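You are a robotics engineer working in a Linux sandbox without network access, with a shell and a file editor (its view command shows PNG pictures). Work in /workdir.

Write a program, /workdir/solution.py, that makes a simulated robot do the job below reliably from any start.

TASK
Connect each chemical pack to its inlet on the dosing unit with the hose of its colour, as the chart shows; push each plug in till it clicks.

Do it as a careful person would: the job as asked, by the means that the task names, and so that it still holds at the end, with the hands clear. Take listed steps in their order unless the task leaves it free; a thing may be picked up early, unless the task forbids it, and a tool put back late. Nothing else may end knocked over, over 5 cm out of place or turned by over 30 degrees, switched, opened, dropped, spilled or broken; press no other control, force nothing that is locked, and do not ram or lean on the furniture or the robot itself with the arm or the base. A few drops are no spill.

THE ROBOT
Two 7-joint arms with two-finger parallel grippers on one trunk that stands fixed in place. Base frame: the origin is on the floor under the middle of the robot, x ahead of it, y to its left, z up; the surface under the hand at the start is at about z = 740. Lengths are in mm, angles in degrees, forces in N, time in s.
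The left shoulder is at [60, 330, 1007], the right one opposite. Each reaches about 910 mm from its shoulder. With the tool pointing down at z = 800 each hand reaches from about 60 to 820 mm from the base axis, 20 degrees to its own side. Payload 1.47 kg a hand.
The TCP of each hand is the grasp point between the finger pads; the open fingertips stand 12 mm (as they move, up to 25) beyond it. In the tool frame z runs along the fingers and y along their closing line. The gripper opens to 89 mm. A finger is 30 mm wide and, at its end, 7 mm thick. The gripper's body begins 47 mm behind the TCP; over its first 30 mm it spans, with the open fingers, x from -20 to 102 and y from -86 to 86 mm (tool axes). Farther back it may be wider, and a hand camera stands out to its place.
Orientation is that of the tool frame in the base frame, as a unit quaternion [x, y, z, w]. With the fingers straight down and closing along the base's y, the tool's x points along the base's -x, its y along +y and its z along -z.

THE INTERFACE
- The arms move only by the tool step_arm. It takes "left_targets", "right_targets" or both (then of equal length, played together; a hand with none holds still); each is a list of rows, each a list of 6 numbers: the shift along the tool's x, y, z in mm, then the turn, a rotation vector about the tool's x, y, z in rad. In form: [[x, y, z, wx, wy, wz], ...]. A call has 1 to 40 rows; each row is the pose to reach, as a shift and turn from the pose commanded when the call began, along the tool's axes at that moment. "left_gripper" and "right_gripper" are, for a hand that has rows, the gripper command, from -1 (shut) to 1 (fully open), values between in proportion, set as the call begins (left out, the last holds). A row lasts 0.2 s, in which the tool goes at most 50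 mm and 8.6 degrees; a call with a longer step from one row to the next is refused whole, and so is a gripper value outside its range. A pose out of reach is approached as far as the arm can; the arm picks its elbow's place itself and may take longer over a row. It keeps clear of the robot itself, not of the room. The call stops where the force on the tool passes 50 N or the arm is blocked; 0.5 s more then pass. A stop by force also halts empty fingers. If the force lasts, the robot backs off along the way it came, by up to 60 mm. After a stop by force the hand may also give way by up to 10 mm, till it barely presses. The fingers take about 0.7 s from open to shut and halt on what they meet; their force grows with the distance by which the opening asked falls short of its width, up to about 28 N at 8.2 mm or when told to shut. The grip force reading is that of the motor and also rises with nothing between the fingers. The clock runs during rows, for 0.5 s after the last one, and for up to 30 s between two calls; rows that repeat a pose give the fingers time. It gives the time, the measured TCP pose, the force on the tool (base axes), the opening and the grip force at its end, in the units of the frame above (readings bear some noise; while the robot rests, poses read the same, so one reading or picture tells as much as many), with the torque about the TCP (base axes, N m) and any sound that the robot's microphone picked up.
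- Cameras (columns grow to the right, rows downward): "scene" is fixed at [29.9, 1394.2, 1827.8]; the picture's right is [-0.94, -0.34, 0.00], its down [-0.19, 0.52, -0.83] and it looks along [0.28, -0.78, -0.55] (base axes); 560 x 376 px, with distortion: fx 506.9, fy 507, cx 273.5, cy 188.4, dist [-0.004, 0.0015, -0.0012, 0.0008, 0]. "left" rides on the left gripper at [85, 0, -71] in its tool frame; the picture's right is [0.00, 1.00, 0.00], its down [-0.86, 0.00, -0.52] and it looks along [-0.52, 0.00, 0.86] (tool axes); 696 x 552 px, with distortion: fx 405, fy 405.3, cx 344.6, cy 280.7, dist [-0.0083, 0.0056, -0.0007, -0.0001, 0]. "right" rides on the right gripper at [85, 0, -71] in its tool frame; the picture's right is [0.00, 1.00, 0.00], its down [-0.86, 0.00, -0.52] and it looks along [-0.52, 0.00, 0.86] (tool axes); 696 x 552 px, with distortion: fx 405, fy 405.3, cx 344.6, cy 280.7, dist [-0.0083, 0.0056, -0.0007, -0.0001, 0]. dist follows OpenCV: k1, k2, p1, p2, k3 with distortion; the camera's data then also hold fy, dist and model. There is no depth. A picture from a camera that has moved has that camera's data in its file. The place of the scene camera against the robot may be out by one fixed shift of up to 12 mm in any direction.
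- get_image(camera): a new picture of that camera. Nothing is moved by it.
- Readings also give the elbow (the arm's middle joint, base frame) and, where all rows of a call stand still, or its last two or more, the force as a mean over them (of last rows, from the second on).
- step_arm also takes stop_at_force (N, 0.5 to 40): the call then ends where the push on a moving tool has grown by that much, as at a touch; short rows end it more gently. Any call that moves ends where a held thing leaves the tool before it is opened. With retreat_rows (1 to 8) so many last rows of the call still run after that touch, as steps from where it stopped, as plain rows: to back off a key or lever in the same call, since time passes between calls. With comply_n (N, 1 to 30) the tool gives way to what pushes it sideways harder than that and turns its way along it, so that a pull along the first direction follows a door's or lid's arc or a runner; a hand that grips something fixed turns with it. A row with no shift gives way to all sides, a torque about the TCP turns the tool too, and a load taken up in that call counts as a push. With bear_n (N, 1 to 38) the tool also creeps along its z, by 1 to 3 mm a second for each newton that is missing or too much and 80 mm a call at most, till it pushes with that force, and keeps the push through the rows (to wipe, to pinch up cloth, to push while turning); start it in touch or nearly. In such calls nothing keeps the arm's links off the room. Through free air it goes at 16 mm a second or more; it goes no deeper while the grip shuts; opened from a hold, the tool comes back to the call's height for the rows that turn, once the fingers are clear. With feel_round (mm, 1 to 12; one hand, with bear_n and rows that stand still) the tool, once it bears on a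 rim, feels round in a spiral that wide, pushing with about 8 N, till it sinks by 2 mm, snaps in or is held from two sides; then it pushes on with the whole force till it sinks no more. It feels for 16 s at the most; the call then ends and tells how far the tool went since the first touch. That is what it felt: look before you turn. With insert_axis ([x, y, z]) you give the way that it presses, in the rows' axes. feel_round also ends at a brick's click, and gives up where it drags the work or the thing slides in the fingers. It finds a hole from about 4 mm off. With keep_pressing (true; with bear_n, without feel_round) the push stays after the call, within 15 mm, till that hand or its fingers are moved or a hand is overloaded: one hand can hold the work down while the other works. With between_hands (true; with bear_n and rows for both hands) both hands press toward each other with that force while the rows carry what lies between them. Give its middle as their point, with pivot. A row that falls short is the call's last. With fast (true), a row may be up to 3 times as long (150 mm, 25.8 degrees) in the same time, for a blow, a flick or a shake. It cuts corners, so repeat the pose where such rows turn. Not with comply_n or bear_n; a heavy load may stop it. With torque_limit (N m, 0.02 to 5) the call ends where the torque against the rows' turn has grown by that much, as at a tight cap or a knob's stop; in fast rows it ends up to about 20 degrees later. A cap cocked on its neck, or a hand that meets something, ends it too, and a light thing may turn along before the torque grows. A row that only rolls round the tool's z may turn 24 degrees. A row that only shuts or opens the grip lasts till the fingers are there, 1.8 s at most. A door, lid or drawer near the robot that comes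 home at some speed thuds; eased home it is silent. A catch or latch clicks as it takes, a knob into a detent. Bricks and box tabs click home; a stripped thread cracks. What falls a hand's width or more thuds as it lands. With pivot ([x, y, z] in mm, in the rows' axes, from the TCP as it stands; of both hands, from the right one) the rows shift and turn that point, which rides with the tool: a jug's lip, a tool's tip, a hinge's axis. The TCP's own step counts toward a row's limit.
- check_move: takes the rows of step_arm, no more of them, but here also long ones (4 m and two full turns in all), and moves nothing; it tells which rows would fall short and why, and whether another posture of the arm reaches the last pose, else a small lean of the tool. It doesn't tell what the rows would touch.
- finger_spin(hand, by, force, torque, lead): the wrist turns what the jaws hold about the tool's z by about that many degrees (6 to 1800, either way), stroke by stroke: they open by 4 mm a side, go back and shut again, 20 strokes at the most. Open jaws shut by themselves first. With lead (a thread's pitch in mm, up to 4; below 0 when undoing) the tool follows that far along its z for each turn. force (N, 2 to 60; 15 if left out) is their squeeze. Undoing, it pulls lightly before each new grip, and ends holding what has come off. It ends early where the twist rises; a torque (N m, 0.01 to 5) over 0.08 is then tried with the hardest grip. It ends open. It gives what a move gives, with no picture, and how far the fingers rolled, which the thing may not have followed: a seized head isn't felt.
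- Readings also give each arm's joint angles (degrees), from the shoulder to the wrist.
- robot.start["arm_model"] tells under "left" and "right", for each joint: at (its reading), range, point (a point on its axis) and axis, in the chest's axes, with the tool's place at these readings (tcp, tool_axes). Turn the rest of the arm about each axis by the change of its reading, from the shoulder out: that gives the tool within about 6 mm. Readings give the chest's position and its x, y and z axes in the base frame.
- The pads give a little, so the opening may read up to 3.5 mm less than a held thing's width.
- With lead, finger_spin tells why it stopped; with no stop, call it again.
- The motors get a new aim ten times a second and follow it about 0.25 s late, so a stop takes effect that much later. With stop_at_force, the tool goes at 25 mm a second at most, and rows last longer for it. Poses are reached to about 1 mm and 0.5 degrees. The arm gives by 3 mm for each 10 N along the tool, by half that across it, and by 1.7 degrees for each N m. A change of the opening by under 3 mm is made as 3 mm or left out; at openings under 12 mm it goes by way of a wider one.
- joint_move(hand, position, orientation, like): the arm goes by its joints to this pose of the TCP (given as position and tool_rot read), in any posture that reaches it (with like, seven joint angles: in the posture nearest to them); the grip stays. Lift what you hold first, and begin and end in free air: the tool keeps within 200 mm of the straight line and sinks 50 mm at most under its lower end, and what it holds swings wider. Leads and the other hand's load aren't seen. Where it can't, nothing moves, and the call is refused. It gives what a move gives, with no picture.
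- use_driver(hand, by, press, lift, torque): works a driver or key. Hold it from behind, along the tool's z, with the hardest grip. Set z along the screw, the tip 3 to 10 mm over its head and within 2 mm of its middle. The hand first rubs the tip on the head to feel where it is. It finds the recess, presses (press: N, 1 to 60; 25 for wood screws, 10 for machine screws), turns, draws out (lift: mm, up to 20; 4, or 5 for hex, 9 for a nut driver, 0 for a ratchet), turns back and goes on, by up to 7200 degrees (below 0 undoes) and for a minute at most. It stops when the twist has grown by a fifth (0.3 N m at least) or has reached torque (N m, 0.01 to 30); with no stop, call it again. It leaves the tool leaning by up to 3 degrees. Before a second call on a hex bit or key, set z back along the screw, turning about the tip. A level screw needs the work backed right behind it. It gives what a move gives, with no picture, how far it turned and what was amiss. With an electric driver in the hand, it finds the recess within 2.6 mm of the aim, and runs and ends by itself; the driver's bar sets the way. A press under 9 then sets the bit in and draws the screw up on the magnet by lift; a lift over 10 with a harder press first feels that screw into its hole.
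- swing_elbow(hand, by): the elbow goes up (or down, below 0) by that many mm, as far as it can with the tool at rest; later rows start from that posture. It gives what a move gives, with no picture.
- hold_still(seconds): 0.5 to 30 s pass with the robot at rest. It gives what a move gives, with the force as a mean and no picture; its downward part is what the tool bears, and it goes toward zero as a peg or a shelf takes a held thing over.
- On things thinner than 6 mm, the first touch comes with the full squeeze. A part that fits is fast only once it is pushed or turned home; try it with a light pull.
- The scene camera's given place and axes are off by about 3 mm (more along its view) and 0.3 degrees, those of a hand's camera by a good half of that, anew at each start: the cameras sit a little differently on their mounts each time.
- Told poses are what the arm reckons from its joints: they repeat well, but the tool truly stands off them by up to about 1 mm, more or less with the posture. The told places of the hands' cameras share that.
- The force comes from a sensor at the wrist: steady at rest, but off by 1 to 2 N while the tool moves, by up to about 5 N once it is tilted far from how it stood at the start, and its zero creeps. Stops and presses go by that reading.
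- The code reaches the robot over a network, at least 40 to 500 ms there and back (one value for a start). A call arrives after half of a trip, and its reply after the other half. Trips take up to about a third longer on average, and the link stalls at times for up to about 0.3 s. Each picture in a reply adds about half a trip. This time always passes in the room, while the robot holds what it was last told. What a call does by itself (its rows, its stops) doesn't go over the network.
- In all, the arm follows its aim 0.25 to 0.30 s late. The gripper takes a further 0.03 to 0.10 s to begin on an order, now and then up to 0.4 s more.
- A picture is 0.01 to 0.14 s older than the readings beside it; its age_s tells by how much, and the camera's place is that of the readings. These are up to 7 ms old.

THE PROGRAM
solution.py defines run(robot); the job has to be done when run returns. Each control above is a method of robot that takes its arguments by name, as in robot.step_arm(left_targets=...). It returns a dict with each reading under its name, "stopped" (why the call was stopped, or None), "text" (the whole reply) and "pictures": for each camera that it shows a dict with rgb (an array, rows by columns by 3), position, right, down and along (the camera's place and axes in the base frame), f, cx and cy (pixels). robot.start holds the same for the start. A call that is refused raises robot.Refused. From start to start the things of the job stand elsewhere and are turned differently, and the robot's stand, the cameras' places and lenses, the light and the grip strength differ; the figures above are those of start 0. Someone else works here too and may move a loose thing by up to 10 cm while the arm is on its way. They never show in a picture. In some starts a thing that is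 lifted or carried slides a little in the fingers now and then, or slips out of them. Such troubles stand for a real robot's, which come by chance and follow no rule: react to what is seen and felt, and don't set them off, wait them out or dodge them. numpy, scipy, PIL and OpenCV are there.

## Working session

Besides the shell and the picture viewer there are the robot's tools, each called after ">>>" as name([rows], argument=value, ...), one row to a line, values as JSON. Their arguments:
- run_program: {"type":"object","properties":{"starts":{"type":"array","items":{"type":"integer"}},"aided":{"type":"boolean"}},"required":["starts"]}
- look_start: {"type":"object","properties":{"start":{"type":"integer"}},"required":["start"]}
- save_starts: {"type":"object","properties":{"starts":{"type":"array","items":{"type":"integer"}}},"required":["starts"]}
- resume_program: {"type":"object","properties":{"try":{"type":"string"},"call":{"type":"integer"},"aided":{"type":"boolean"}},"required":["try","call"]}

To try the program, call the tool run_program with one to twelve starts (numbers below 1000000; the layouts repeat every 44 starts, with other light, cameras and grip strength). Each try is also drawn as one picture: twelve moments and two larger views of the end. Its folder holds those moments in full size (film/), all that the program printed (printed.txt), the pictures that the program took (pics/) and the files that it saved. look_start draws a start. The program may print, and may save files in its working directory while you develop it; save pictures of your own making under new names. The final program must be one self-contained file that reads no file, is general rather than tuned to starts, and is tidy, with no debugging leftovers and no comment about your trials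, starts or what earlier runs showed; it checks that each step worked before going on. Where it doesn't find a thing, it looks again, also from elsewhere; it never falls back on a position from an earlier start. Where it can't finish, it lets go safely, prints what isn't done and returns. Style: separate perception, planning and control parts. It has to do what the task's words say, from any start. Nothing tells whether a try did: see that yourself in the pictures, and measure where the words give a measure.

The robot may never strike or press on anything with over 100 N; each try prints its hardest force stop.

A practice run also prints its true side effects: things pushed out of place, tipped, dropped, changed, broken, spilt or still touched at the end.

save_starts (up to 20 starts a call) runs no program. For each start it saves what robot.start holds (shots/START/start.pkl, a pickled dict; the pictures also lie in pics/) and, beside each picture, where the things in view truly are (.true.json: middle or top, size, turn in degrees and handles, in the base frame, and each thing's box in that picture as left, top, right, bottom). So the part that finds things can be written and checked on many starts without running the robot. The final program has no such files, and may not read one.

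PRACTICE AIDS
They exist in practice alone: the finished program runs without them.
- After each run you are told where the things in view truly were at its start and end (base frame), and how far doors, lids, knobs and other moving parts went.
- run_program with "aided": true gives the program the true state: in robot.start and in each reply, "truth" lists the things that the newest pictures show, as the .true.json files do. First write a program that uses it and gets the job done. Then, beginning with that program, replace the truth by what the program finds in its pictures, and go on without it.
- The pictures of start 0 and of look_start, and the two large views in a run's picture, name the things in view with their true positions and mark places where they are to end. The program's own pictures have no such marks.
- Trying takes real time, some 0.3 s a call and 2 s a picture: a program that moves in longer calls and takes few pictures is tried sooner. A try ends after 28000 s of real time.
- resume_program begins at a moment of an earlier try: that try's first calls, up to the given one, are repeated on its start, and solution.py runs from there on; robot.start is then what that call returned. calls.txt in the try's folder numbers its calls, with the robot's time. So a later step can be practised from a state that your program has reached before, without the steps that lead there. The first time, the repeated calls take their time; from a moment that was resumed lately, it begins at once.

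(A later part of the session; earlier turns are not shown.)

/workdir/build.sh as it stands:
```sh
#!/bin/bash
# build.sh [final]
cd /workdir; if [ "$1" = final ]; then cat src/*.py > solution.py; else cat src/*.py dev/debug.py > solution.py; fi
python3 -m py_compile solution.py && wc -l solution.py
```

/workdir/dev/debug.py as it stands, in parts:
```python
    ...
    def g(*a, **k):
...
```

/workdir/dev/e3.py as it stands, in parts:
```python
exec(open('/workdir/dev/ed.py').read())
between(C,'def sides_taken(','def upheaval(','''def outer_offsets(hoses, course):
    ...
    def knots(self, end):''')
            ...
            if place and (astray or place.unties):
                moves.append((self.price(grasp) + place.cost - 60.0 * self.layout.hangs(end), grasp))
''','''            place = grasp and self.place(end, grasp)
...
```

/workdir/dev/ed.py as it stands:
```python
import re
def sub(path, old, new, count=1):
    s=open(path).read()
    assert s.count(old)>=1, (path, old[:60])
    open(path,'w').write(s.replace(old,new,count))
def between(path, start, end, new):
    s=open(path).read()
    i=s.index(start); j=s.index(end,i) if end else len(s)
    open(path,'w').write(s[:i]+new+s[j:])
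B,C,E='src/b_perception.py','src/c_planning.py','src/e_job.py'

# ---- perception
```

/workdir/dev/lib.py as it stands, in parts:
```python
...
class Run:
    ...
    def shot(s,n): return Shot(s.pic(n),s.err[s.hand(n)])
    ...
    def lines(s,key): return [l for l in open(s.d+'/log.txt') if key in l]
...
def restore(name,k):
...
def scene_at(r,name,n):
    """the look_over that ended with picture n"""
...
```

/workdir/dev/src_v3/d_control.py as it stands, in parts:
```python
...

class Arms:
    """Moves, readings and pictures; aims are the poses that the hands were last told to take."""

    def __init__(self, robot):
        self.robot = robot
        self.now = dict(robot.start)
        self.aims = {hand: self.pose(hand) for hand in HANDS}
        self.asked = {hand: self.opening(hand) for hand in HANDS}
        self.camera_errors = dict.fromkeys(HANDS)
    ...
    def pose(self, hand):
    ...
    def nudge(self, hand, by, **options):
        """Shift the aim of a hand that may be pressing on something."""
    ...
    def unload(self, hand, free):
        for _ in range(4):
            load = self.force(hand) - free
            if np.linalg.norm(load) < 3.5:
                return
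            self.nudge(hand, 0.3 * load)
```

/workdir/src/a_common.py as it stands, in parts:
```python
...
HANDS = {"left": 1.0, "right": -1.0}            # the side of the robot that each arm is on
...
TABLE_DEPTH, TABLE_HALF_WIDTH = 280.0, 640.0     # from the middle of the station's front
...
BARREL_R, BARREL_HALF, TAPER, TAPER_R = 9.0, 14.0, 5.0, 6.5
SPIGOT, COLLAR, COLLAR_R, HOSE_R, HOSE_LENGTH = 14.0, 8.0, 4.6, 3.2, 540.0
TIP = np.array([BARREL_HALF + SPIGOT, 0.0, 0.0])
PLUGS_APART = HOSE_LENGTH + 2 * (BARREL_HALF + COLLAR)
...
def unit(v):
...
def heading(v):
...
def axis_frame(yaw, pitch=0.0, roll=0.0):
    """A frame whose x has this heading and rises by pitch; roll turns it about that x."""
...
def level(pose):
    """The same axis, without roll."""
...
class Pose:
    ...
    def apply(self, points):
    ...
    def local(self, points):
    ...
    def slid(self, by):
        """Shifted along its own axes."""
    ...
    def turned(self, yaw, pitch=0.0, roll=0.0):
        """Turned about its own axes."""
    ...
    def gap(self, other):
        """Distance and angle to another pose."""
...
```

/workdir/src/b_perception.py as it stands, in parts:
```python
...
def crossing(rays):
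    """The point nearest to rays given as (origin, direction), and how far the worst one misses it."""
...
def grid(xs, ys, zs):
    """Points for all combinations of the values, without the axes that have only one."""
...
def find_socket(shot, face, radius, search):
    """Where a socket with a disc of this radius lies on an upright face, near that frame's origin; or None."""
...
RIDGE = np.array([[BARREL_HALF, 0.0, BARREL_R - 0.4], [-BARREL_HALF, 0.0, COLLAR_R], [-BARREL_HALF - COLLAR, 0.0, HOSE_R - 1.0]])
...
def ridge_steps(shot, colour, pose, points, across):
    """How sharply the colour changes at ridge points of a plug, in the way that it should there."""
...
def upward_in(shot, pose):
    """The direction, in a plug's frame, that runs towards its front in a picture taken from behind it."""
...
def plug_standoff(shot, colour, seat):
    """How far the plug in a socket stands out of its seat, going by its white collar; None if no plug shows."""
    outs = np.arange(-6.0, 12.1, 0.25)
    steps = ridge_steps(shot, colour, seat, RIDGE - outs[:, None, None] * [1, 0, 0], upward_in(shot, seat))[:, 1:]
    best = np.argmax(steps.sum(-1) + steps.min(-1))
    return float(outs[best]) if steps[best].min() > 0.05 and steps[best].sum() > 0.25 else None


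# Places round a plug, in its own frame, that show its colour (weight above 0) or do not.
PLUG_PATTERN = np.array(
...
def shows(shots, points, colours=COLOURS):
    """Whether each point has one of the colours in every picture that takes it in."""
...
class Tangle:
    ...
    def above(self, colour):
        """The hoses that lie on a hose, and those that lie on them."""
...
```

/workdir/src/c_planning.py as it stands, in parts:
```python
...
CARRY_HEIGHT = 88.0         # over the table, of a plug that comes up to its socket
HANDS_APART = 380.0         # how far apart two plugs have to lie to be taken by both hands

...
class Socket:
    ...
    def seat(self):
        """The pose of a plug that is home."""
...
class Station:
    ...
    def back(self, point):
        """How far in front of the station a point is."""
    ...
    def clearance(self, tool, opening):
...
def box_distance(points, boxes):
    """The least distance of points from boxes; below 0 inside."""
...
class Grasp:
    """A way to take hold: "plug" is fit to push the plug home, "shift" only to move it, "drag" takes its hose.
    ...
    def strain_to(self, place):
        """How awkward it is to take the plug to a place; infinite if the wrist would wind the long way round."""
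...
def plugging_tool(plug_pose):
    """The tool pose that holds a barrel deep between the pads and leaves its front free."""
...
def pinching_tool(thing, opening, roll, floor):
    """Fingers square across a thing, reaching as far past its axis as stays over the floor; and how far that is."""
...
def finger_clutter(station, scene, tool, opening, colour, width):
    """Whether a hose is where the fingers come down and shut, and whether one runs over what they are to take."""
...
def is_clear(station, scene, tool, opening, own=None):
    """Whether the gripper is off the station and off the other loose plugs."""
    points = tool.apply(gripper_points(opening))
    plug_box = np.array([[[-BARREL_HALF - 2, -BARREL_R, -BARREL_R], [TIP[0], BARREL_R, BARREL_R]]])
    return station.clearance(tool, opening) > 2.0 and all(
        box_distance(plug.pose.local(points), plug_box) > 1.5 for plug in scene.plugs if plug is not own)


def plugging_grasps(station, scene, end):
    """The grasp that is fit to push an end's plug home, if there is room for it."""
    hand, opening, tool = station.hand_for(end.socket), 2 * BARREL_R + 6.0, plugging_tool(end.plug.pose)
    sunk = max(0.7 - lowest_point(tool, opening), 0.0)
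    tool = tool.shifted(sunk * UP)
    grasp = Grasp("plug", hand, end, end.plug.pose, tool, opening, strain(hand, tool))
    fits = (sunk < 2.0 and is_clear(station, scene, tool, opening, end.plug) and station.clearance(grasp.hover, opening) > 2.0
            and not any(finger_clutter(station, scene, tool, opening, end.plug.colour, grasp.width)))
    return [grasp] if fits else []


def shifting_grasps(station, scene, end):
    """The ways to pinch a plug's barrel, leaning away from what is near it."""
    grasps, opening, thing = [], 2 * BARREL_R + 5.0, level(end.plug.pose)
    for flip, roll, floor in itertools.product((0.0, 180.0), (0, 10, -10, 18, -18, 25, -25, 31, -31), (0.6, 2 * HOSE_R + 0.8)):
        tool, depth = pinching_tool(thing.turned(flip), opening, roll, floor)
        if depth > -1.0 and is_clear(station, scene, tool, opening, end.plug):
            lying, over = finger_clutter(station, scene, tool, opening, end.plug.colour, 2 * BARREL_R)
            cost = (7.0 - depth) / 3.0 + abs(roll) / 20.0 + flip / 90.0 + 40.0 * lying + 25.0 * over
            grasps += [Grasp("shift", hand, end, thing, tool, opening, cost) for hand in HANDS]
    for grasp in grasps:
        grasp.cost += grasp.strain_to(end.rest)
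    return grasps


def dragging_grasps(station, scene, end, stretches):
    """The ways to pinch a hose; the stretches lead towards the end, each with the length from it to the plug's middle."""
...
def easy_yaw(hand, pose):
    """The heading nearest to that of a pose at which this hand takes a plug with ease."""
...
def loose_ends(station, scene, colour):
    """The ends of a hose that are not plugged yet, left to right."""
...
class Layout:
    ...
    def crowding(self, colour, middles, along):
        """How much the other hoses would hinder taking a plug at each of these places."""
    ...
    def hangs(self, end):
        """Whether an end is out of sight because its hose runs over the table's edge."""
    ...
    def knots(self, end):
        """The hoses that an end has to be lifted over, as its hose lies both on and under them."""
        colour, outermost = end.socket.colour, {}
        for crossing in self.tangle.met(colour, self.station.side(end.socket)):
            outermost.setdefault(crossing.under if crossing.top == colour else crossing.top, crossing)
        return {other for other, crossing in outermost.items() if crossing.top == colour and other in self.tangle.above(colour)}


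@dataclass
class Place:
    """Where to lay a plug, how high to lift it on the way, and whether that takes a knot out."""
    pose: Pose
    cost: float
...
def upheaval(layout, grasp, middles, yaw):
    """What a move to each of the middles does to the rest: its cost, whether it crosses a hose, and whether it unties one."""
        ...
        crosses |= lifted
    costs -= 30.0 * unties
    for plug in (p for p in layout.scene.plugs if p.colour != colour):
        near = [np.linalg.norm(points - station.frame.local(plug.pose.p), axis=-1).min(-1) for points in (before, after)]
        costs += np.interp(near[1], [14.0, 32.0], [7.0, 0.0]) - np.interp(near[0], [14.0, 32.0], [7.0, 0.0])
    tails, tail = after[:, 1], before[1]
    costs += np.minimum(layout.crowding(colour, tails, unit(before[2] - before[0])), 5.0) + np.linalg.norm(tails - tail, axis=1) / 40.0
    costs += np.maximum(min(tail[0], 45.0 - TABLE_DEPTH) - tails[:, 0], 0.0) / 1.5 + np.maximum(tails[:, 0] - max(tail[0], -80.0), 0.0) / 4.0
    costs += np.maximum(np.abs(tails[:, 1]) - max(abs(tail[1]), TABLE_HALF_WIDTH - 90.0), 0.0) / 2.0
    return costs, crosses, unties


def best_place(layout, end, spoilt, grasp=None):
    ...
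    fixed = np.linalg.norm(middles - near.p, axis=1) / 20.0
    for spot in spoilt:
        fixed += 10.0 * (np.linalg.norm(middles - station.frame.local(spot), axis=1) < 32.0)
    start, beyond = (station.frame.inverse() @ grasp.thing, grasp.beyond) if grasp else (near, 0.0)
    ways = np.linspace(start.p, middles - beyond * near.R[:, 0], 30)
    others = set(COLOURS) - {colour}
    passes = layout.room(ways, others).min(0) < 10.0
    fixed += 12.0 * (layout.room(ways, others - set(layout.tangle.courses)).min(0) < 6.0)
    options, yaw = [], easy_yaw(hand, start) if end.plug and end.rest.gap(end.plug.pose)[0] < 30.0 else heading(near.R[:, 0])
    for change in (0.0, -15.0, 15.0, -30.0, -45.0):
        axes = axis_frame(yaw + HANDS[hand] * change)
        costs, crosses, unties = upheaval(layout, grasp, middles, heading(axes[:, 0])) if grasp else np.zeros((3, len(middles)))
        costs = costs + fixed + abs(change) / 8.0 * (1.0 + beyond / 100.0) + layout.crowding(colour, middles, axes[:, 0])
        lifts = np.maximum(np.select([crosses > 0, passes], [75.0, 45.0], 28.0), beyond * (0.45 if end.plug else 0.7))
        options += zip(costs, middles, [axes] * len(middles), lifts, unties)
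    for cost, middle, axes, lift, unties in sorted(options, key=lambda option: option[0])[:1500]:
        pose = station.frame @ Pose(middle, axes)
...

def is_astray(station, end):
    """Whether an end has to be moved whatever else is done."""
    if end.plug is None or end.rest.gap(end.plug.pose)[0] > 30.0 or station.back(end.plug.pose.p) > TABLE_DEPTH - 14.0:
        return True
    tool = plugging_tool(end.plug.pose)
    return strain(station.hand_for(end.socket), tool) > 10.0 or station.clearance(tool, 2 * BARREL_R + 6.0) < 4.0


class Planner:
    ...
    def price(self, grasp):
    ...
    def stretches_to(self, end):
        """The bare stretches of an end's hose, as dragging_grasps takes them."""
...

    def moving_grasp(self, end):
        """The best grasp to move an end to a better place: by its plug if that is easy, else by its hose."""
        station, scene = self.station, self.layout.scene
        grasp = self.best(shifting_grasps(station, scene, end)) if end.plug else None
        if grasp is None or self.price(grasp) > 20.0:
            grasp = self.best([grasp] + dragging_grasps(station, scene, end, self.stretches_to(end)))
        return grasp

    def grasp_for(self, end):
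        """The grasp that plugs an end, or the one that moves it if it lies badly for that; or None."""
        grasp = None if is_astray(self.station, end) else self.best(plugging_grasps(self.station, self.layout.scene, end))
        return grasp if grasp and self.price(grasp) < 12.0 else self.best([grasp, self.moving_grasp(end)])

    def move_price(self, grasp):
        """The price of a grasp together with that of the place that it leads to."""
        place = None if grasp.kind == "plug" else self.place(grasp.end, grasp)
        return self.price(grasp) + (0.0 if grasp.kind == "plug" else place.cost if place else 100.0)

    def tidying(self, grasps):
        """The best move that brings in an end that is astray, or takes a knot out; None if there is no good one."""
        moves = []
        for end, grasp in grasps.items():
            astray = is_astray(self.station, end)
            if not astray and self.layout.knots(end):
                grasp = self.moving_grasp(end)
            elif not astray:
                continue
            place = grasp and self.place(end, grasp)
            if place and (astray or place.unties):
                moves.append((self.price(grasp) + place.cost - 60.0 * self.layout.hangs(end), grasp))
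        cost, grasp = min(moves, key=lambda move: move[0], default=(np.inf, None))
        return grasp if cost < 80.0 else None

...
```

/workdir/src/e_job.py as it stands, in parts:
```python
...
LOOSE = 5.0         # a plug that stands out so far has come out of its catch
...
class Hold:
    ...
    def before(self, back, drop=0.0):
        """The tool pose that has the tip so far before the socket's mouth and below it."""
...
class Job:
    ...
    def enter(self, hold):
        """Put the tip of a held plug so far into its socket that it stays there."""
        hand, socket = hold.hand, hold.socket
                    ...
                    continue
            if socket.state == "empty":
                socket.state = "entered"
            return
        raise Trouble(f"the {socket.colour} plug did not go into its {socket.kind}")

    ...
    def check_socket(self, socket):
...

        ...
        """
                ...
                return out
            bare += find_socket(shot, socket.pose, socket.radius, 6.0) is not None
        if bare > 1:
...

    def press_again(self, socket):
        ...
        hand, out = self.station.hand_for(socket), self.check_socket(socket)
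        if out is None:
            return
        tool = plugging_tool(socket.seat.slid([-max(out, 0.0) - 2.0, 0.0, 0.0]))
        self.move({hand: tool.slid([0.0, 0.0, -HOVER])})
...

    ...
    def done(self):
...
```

View /workdir/dev/m.png

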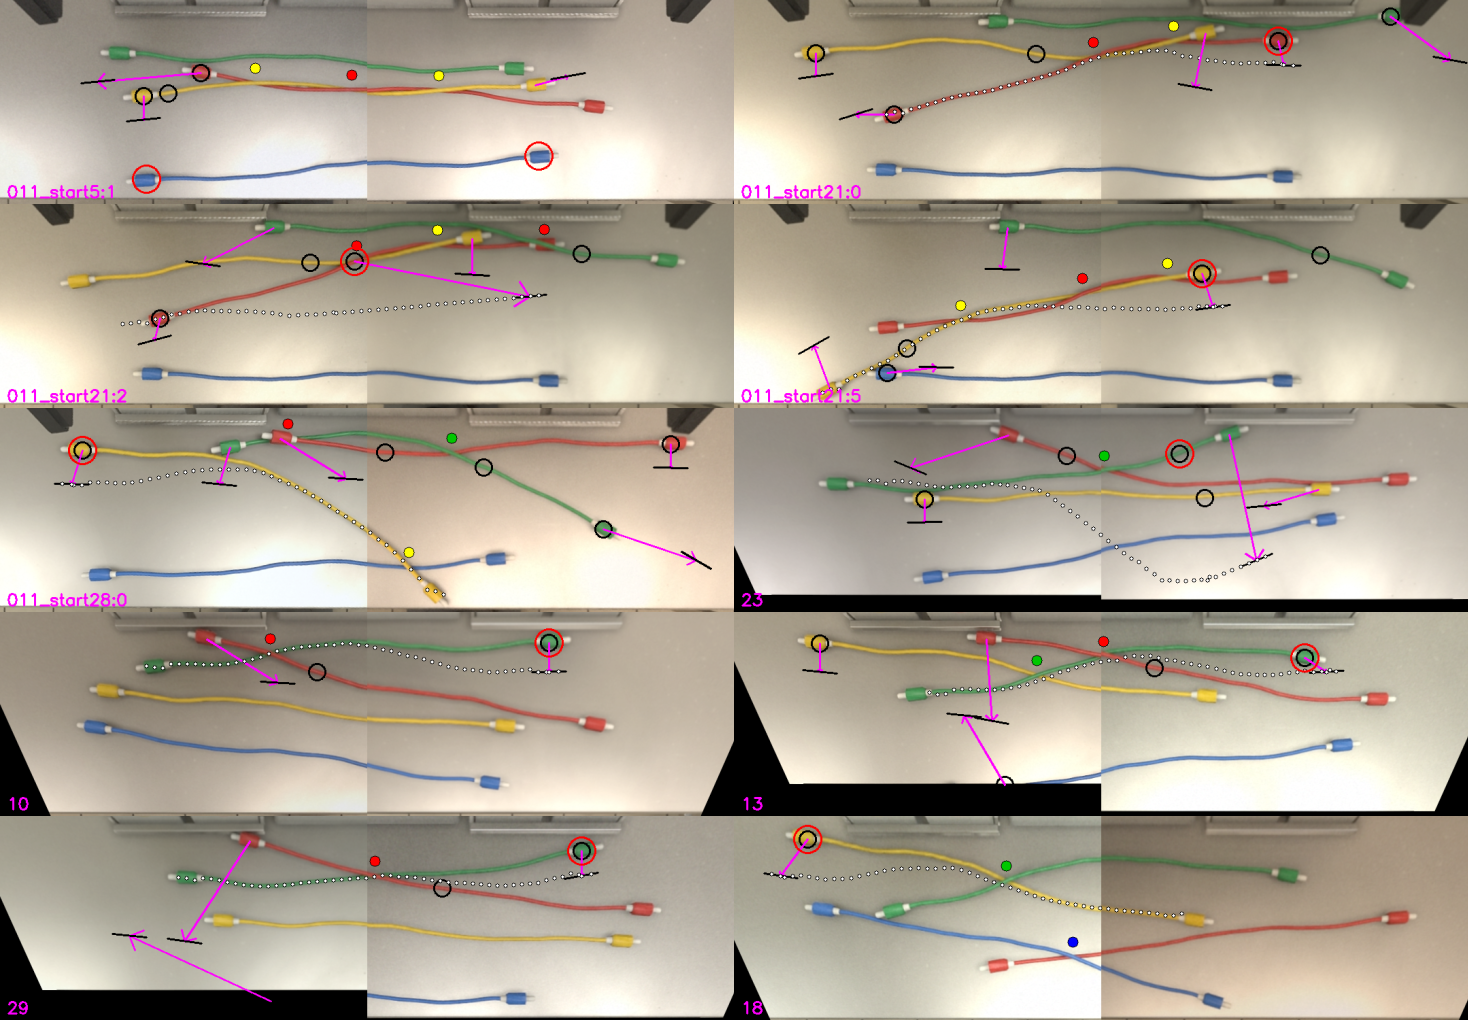

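```bash
cd /workdir && cat > dev/e4.py <<'EOF'
exec(open('/workdir/dev/ed.py').read())
between(C,'    grasps, opening, thing = [], 2 * BARREL_R + 5.0','    for grasp in grasps:\n        grasp.cost += grasp.strain_to(end.rest)\n    return grasps\n\n\ndef dragging','''    grasps, opening, thing = [], 2 * BARREL_R + 5.0, level(end.plug.pose)
    for along in (0.0, 9.0, -9.0):
        for flip, roll, floor in itertools.product((0.0, 180.0), (0, 10, -10, 18, -18, 25, -25, 31, -31), (0.6, 2 * HOSE_R + 0.8)):
            tool, depth = pinching_tool(thing.slid([along, 0.0, 0.0]).turned(flip), opening, roll, floor)
            if depth > -1.0 and is_clear(station, scene, tool, opening, end.plug):
                lying, over = finger_clutter(station, scene, tool, opening, end.plug.colour, 2 * BARREL_R)
                cost = (7.0 - depth) / 3.0 + abs(roll) / 20.0 + flip / 90.0 + abs(along) / 4.0 + 40.0 * lying + 25.0 * over
                grasps += [Grasp("shift", hand, end, thing, tool, opening, cost) for hand in HANDS]
        if any(grasp.cost < 5.0 for grasp in grasps):
            break
''')
sub(C,'''    costs += np.maximum(np.abs(tails[:, 1])''','''    costs += np.maximum(min(before[:, 0].min(), 35.0 - TABLE_DEPTH) - after[..., 0].min(1), 0.0) / 3.0
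    costs += np.maximum(np.abs(tails[:, 1])''')
between(C,'    options, yaw = [], easy_yaw','        lifts = ','''    yaw, swings = heading(near.R[:, 0]), np.zeros(len(middles))
    if end.plug and end.rest.gap(end.plug.pose)[0] < 30.0:
        yaw, tail = easy_yaw(hand, start), near.p - 0.8 * PLUGS_APART * unit(near.R[:, 0] + [0.0, 2.0 * HANDS[hand], 0.0])
        swings = np.degrees(np.arcsin(np.cross(unit(near.p - tail), unit(middles - tail))[:, 2]))
    options = []
    for change in HANDS[hand] * np.array([15.0, 0.0, -15.0, -30.0, -45.0]):
        axes = axis_frame(yaw + change)
        costs, crosses, unties = upheaval(layout, grasp, middles, yaw + change) if grasp else np.zeros((3, len(middles)))
        costs = costs + fixed + np.abs(change - swings) / 8.0 * (1.0 + beyond / 150.0) + layout.crowding(colour, middles, axes[:, 0])
''')
between(C,'def is_astray(','    tool = plugging_tool(end.plug.pose)\n    return strain','''def at_the_edge(station, plug):
    return plug is not None and max(station.back(plug.pose.p) + 14.0, station.back(plug.pose.apply(TIP))) > TABLE_DEPTH


def is_astray(station, end):
    """Whether an end has to be moved whatever else is done."""
    if end.plug is None or end.rest.gap(end.plug.pose)[0] > 30.0 or at_the_edge(station, end.plug):
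        return True
''')
between(C,'    def moving_grasp(self, end):','    def grasp_for(','''    def move_price(self, grasp):
        """The price of a grasp together with that of the place that it leads to."""
        place = None if grasp.kind == "plug" else self.place(grasp.end, grasp)
        return self.price(grasp) + (0.0 if grasp.kind == "plug" else place.cost if place else 100.0)

    def moving_grasp(self, end):
        """The best grasp to move an end to a better place: by its plug if that is easy, else by its hose."""
        station, scene = self.station, self.layout.scene
        shift = self.best(shifting_grasps(station, scene, end)) if end.plug else None
        if shift and self.price(shift) < 20.0:
            return shift
        drag = self.best(dragging_grasps(station, scene, end, self.stretches_to(end)))
        return min(filter(None, (shift, drag)), key=self.move_price, default=None)

''')
between(C,'''    def move_price(self, grasp):
        """The price of a grasp together with that of the place that it leads to."""
        place = None if grasp.kind == "plug" else self.place(grasp.end, grasp)
        return self.price(grasp) + (0.0 if grasp.kind == "plug" else place.cost if place else 100.0)

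    def tidying''','    def tidying','') if False else None
s=open(C).read(); i=s.rindex('    def move_price'); j=s.index('    def tidying'); open(C,'w').write(s[:i]+s[j:])
sub(C,"                moves.append((self.price(grasp) + place.cost - 60.0 * self.layout.hangs(end), grasp))",
"""                urgency = 60.0 * self.layout.hangs(end) + 20.0 * at_the_edge(self.station, end.plug)
                moves.append((self.price(grasp) + place.cost - urgency, grasp))""")
between(B,'    outs = np.arange(-6.0, 12.1, 0.25)','# Places round a plug','''    outs = grid(np.arange(-6.0, 12.1, 0.25), [0.0, -2.0, 2.0, -4.0, 4.0], [0.0]).reshape(-1, 3)
    steps = ridge_steps(shot, colour, seat, RIDGE - outs[:, None], upward_in(shot, seat))[:, 1:]
    best = np.argmax(steps.sum(-1) + steps.min(-1) - 0.02 * np.abs(outs[:, 1]))
    return float(outs[best, 0]) if steps[best].min() > 0.05 and steps[best].sum() > 0.25 else None


def is_bare(shot, colour, seat, radius):
    """Whether a socket is in plain view, with nothing of its colour before it."""
    barrel = seat.apply(grid([-10.0, -7.0], [-4.0, 0.0, 4.0], [0.0]))
    return not shows([shot], barrel, [colour]).any() and find_socket(shot, seat.slid([BARREL_HALF, 0.0, 0.0]), radius, 6.0) is not None


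''')
sub(E,"bare += find_socket(shot, socket.pose, socket.radius, 6.0) is not None","bare += is_bare(shot, socket.colour, socket.seat, socket.radius)")
sub(E,'''        if out is None:
            return
        tool = plugging_tool''','''        if socket.state == "empty":
            return
        out = LOOSE if out is None else out
        tool = plugging_tool''')
sub('src/d_control.py','''            self.nudge(hand, 0.3 * load)''','''            axes = self.aims[hand].R
            self.nudge(hand, axes @ (GIVE * (load @ axes)))''')
sub('src/d_control.py','''class Arms:''','''GIVE = np.array([0.15, 0.15, 0.3])      # how far an arm yields to each newton along the tool's axes


class Arms:''')
EOF
python3 dev/e4.py && ./build.sh && python3 dev/t4.py 011_start5:1 011_start21:0 011_start21:5 011_start28:0 23 011_start1:0 && cat dev/t3.py
```

```text
2126 solution.py
011_start5:1  rL:s10+17 yL:s8+3 yR:d38+13 [('plug', 'blue', 'left'), ('plug', 'blue', 'right')] 1.9 s
011_start21:0  rL:s8+3 rR:s10+-5 yL:s8+7 yR:s51+-26U NONEgreen gR:s9+4 [('shift', 'red', 'right')] 1.6 s
011_start21:5  yL:d24+-25U yR:s10+-26U gL:d35+21 bL:s10+7 [('shift', 'yellow', 'right')] 1.7 s
011_start28:0  rL:s14+8 rR:s8+7 yL:s8+-0 gL:s50+11 gR:s8+4 [('shift', 'yellow', 'left')] 1.4 s
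23  rL:s14+11 yL:s10+7 yR:d26+12 gR:d24+13 [('shift', 'red', 'left')] 1.5 s
011_start1:0  yL:s11+1 yR:s11+-24U gL:s11+17 bL:s10+1 [('shift', 'yellow', 'right')] 0.8 s
exec(open('/workdir/dev/lib.py').read())
def restore(name,k):
    lines=open(f'/workdir/runs/{name}/states.txt').read().splitlines(); n,d=lines[k].split(' ',1); d=eval(d)
    P=lambda p: Pose(np.array(p[0]),np.array(p[1]))
    return int(n),Station(P(d['frame']),[Socket(c,kk,P(p),st) for c,kk,p,st in d['sockets']])
if __name__=='__main__':
  for name in ('010_start0','010_start2','010_start9'):
    r=Run(name); n,st=restore(name,-1)
    ns=[int(l.split()[3].strip('()')) for l in r.lines('fit socket')]
    for n in sorted(set(ns))[:9]:
        sh=r.shot(n); out=[]
        for s in st.sockets:
            if abs(sh.camera.p[1]-s.pose.p[1])<90:
                o=plug_standoff(sh,s.colour,s.seat); out.append('%s%s %s hole=%s'%(s.colour[0],s.kind[0],o,find_socket(sh,s.pose,s.radius,6.0) is not None))
        print(name,n,' | '.join(out))
    for n in (8,9,11,12,16,18):
        try: sh=r.shot(n)
        except Exception as e: continue
        print('   empty',n,[plug_standoff(sh,s.colour,s.seat) for s in st.sockets if abs(sh.camera.p[1]-s.pose.p[1])<120])
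```

View /workdir/dev/m.png

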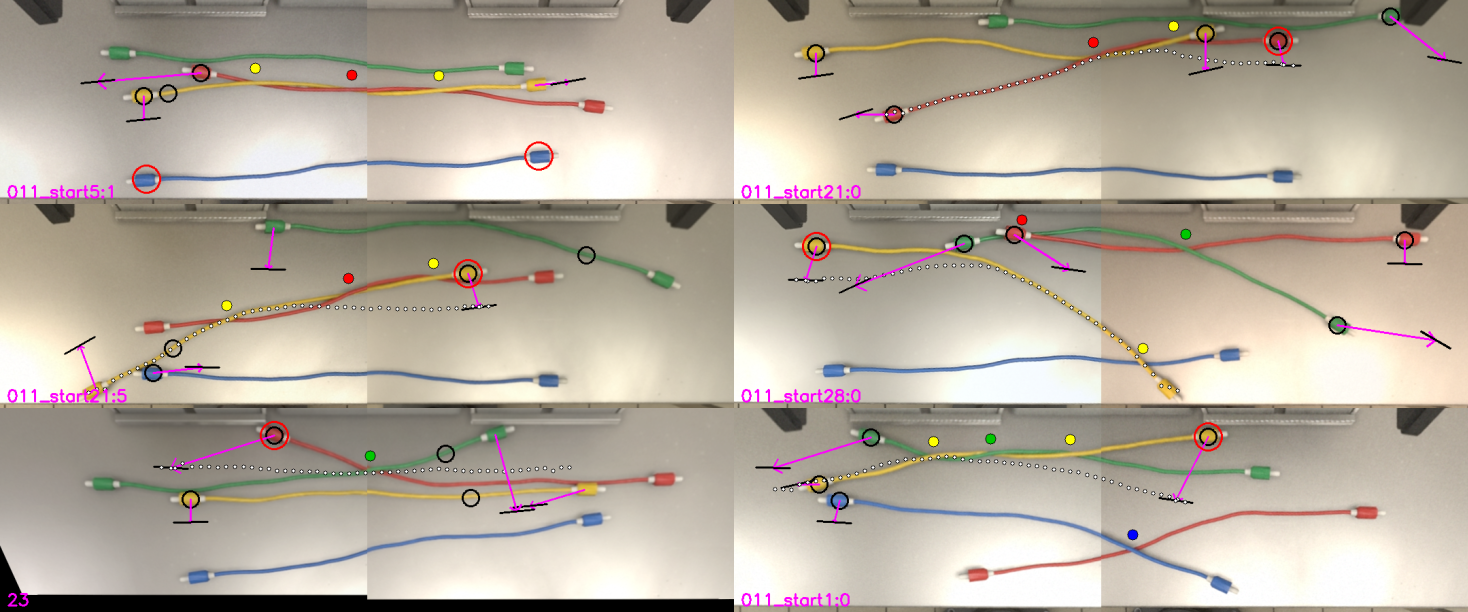

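```bash
cd /workdir && cat > dev/t9.py <<'EOF'
exec(open('/workdir/dev/lib.py').read())
name='011_start5'; r=Run(name); n=int(r.lines('< look_over')[1].split()[0][1:]); st,sc=scene_at(r,name,n)
for p in sc.plugs: print(p.colour,np.round(st.frame.local(p.pose.p)),round(heading(p.pose.R[:,0])),round(p.quality,2))
e=loose_ends(st,sc,'yellow')[1]
print(sorted(round(g.cost,1) for g in shifting_grasps(st,sc,e))[:6])
name='011_start28'; r=Run(name); _,st=restore(name,-1)
s=next(s for s in st.sockets if s.colour=='blue' and s.kind=='pack')
for n in (272,312,314,316):
    sh=r.shot(n); print(n,plug_standoff(sh,'blue',s.seat),is_bare(sh,'blue',s.seat,s.radius))
for name in ('011_start2','011_start6','011_start9','011_start15'):
    r=Run(name); _,st=restore(name,-1); out=[]
    for l in r.lines('standoff'):
        _,_,n,c,v=l.split(); sh=r.shot(int(n))
        s=min((s for s in st.sockets if s.colour==c),key=lambda s:abs(s.pose.p[1]-sh.camera.p[1]))
        out.append('%s>%s'%(v,plug_standoff(sh,c,s.seat)))
    print(name,' '.join(out))
    out=[]
    for n in range(7,22):
        if r.R[n][0]=='get_image':
            sh=r.shot(n); out+=['%s/%d'%(plug_standoff(sh,s.colour,s.seat),is_bare(sh,s.colour,s.seat,s.radius)) for s in st.sockets if abs(sh.camera.p[1]-s.pose.p[1])<70 and sh.camera.p[2]<1050]
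    print('  empty',' '.join(out))
EOF
python3 dev/t9.py
```

```text
red [-97. 244.   9.] 81 1.0
yellow [-115. -248.    9.] -84 1.0
green [ -92. -216.    9.] -91 1.0
blue [-220. -253.    9.] -85 1.0
red [-147. -331.    9.] -97 0.92
green [-69. 361.   9.] 89 0.91
blue [-254.  325.    9.] 94 0.91
yellow [-131.  329.    9.] 95 0.89
[]
272 None False
312 8.25 False
314 9.0 False
316 8.25 False
011_start2 -1.50>-1.5 -1.00>-1.0 -0.50>-0.75 -0.25>-0.25 -1.25>-1.5 -0.25>-0.5 0.00>0.0 1.00>0.75
  empty None/0 None/0 None/0 None/0 None/0 None/0 None/1 None/1 None/1 None/1 None/1
011_start6 7.00>7.0 5.50>5.5 -0.75>-0.75 -1.50>-1.5 0.25>-0.5 -0.75>-0.75 -1.25>-1.25 -2.25>-2.25 0.25>0.25 0.00>-0.25
  empty None/0 None/0 None/0 None/0 None/0 None/1 None/0 None/1 None/1 None/1 None/1 None/1
011_start9 -0.75>-0.75 -1.00>-0.25 0.25>1.0 0.50>0.5 -2.00>-2.0 -1.00>-1.0 0.75>0.75 0.75>0.75
  empty None/0 None/0 None/0 None/0 None/0 None/0 None/1 None/1 None/1 None/1 None/1
011_start15 -1.25>-1.25 -1.25>-1.0 0.75>0.75 0.25>0.25 -1.00>-1.0 -2.50>-2.5 0.25>0.25 0.50>0.5
  empty None/0 None/0 None/0 None/0 None/0 None/0 None/1 None/1 None/1 None/1 None/1
```

```bash
cd /workdir && cat > dev/e5.py <<'EOF'
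exec(open('/workdir/dev/ed.py').read())
between(C,'    plug_box = np.array','def plugging_grasps','''    return station.clearance(tool, opening) > 2.0 and all(
        box_distance(plug.pose.local(points), PLUG_BOXES) > 1.5 for plug in scene.plugs if plug is not own)


''')
sub(C,'''HANDS_APART = ''','''PLUG_BOXES = np.array([[(-x, -r, -r), (x, r, r)] for x, r in ((BARREL_HALF + 1.0, BARREL_R), (TIP[0], COLLAR_R))])
HANDS_APART = ''')
sub(C,'''        return {other for other, crossing in outermost.items() if crossing.top == colour and other in self.tangle.above(colour)}
''','''        return {other for other, crossing in outermost.items() if crossing.top == colour and other in self.tangle.above(colour)}

    def is_in_the_way(self, end):
        """Whether an end's plug lies close to one that has to be lifted out of a knot."""
        return any(other is not end and end.plug and other.plug and self.knots(other) and other.plug.pose.gap(end.plug.pose)[0] < 50.0
                   for ends in self.hoses for other in ends)
''')
between(C,'            astray = is_astray(self.station, end)\n','                urgency','''            astray = is_astray(self.station, end) or self.layout.is_in_the_way(end)
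            if not astray and not self.layout.knots(end):
                continue
            grasp = self.moving_grasp(end) if grasp and grasp.kind == "plug" else grasp
            place = grasp and self.place(end, grasp)
            if place and (astray or place.unties):
''')
sub(C,"station.back(plug.pose.apply(TIP))) > TABLE_DEPTH","station.back(plug.pose.apply(TIP)) + 4.0) > TABLE_DEPTH")
EOF
python3 dev/e5.py && ./build.sh && python3 dev/t4.py 011_start5:1 011_start28:0 011_start2:0 011_start9:3 011_start6:4 011_start15:2
```

```text
2130 solution.py
011_start5:1  rL:s10+17 yL:s8+3 yR:s14+-29U [('shift', 'yellow', 'right')] 1.0 s
011_start28:0  rL:s14+8 rR:s8+7 yL:s8+-0 yR:s8+4 gL:s50+11 gR:s8+4 [('shift', 'yellow', 'right')] 1.4 s
011_start2:0  yL:s8+2 gL:s11+8 [('shift', 'yellow', 'left')] 0.6 s
011_start9:3  rL:s11+2 yR:s13+3 [('plug', 'green', 'left'), ('plug', 'green', 'right')] 0.5 s
011_start6:4  yR:s10+8 [('shift', 'yellow', 'right')] 0.5 s
011_start15:2  [('plug', 'blue', 'left'), ('plug', 'blue', 'right')] 0.4 s
```

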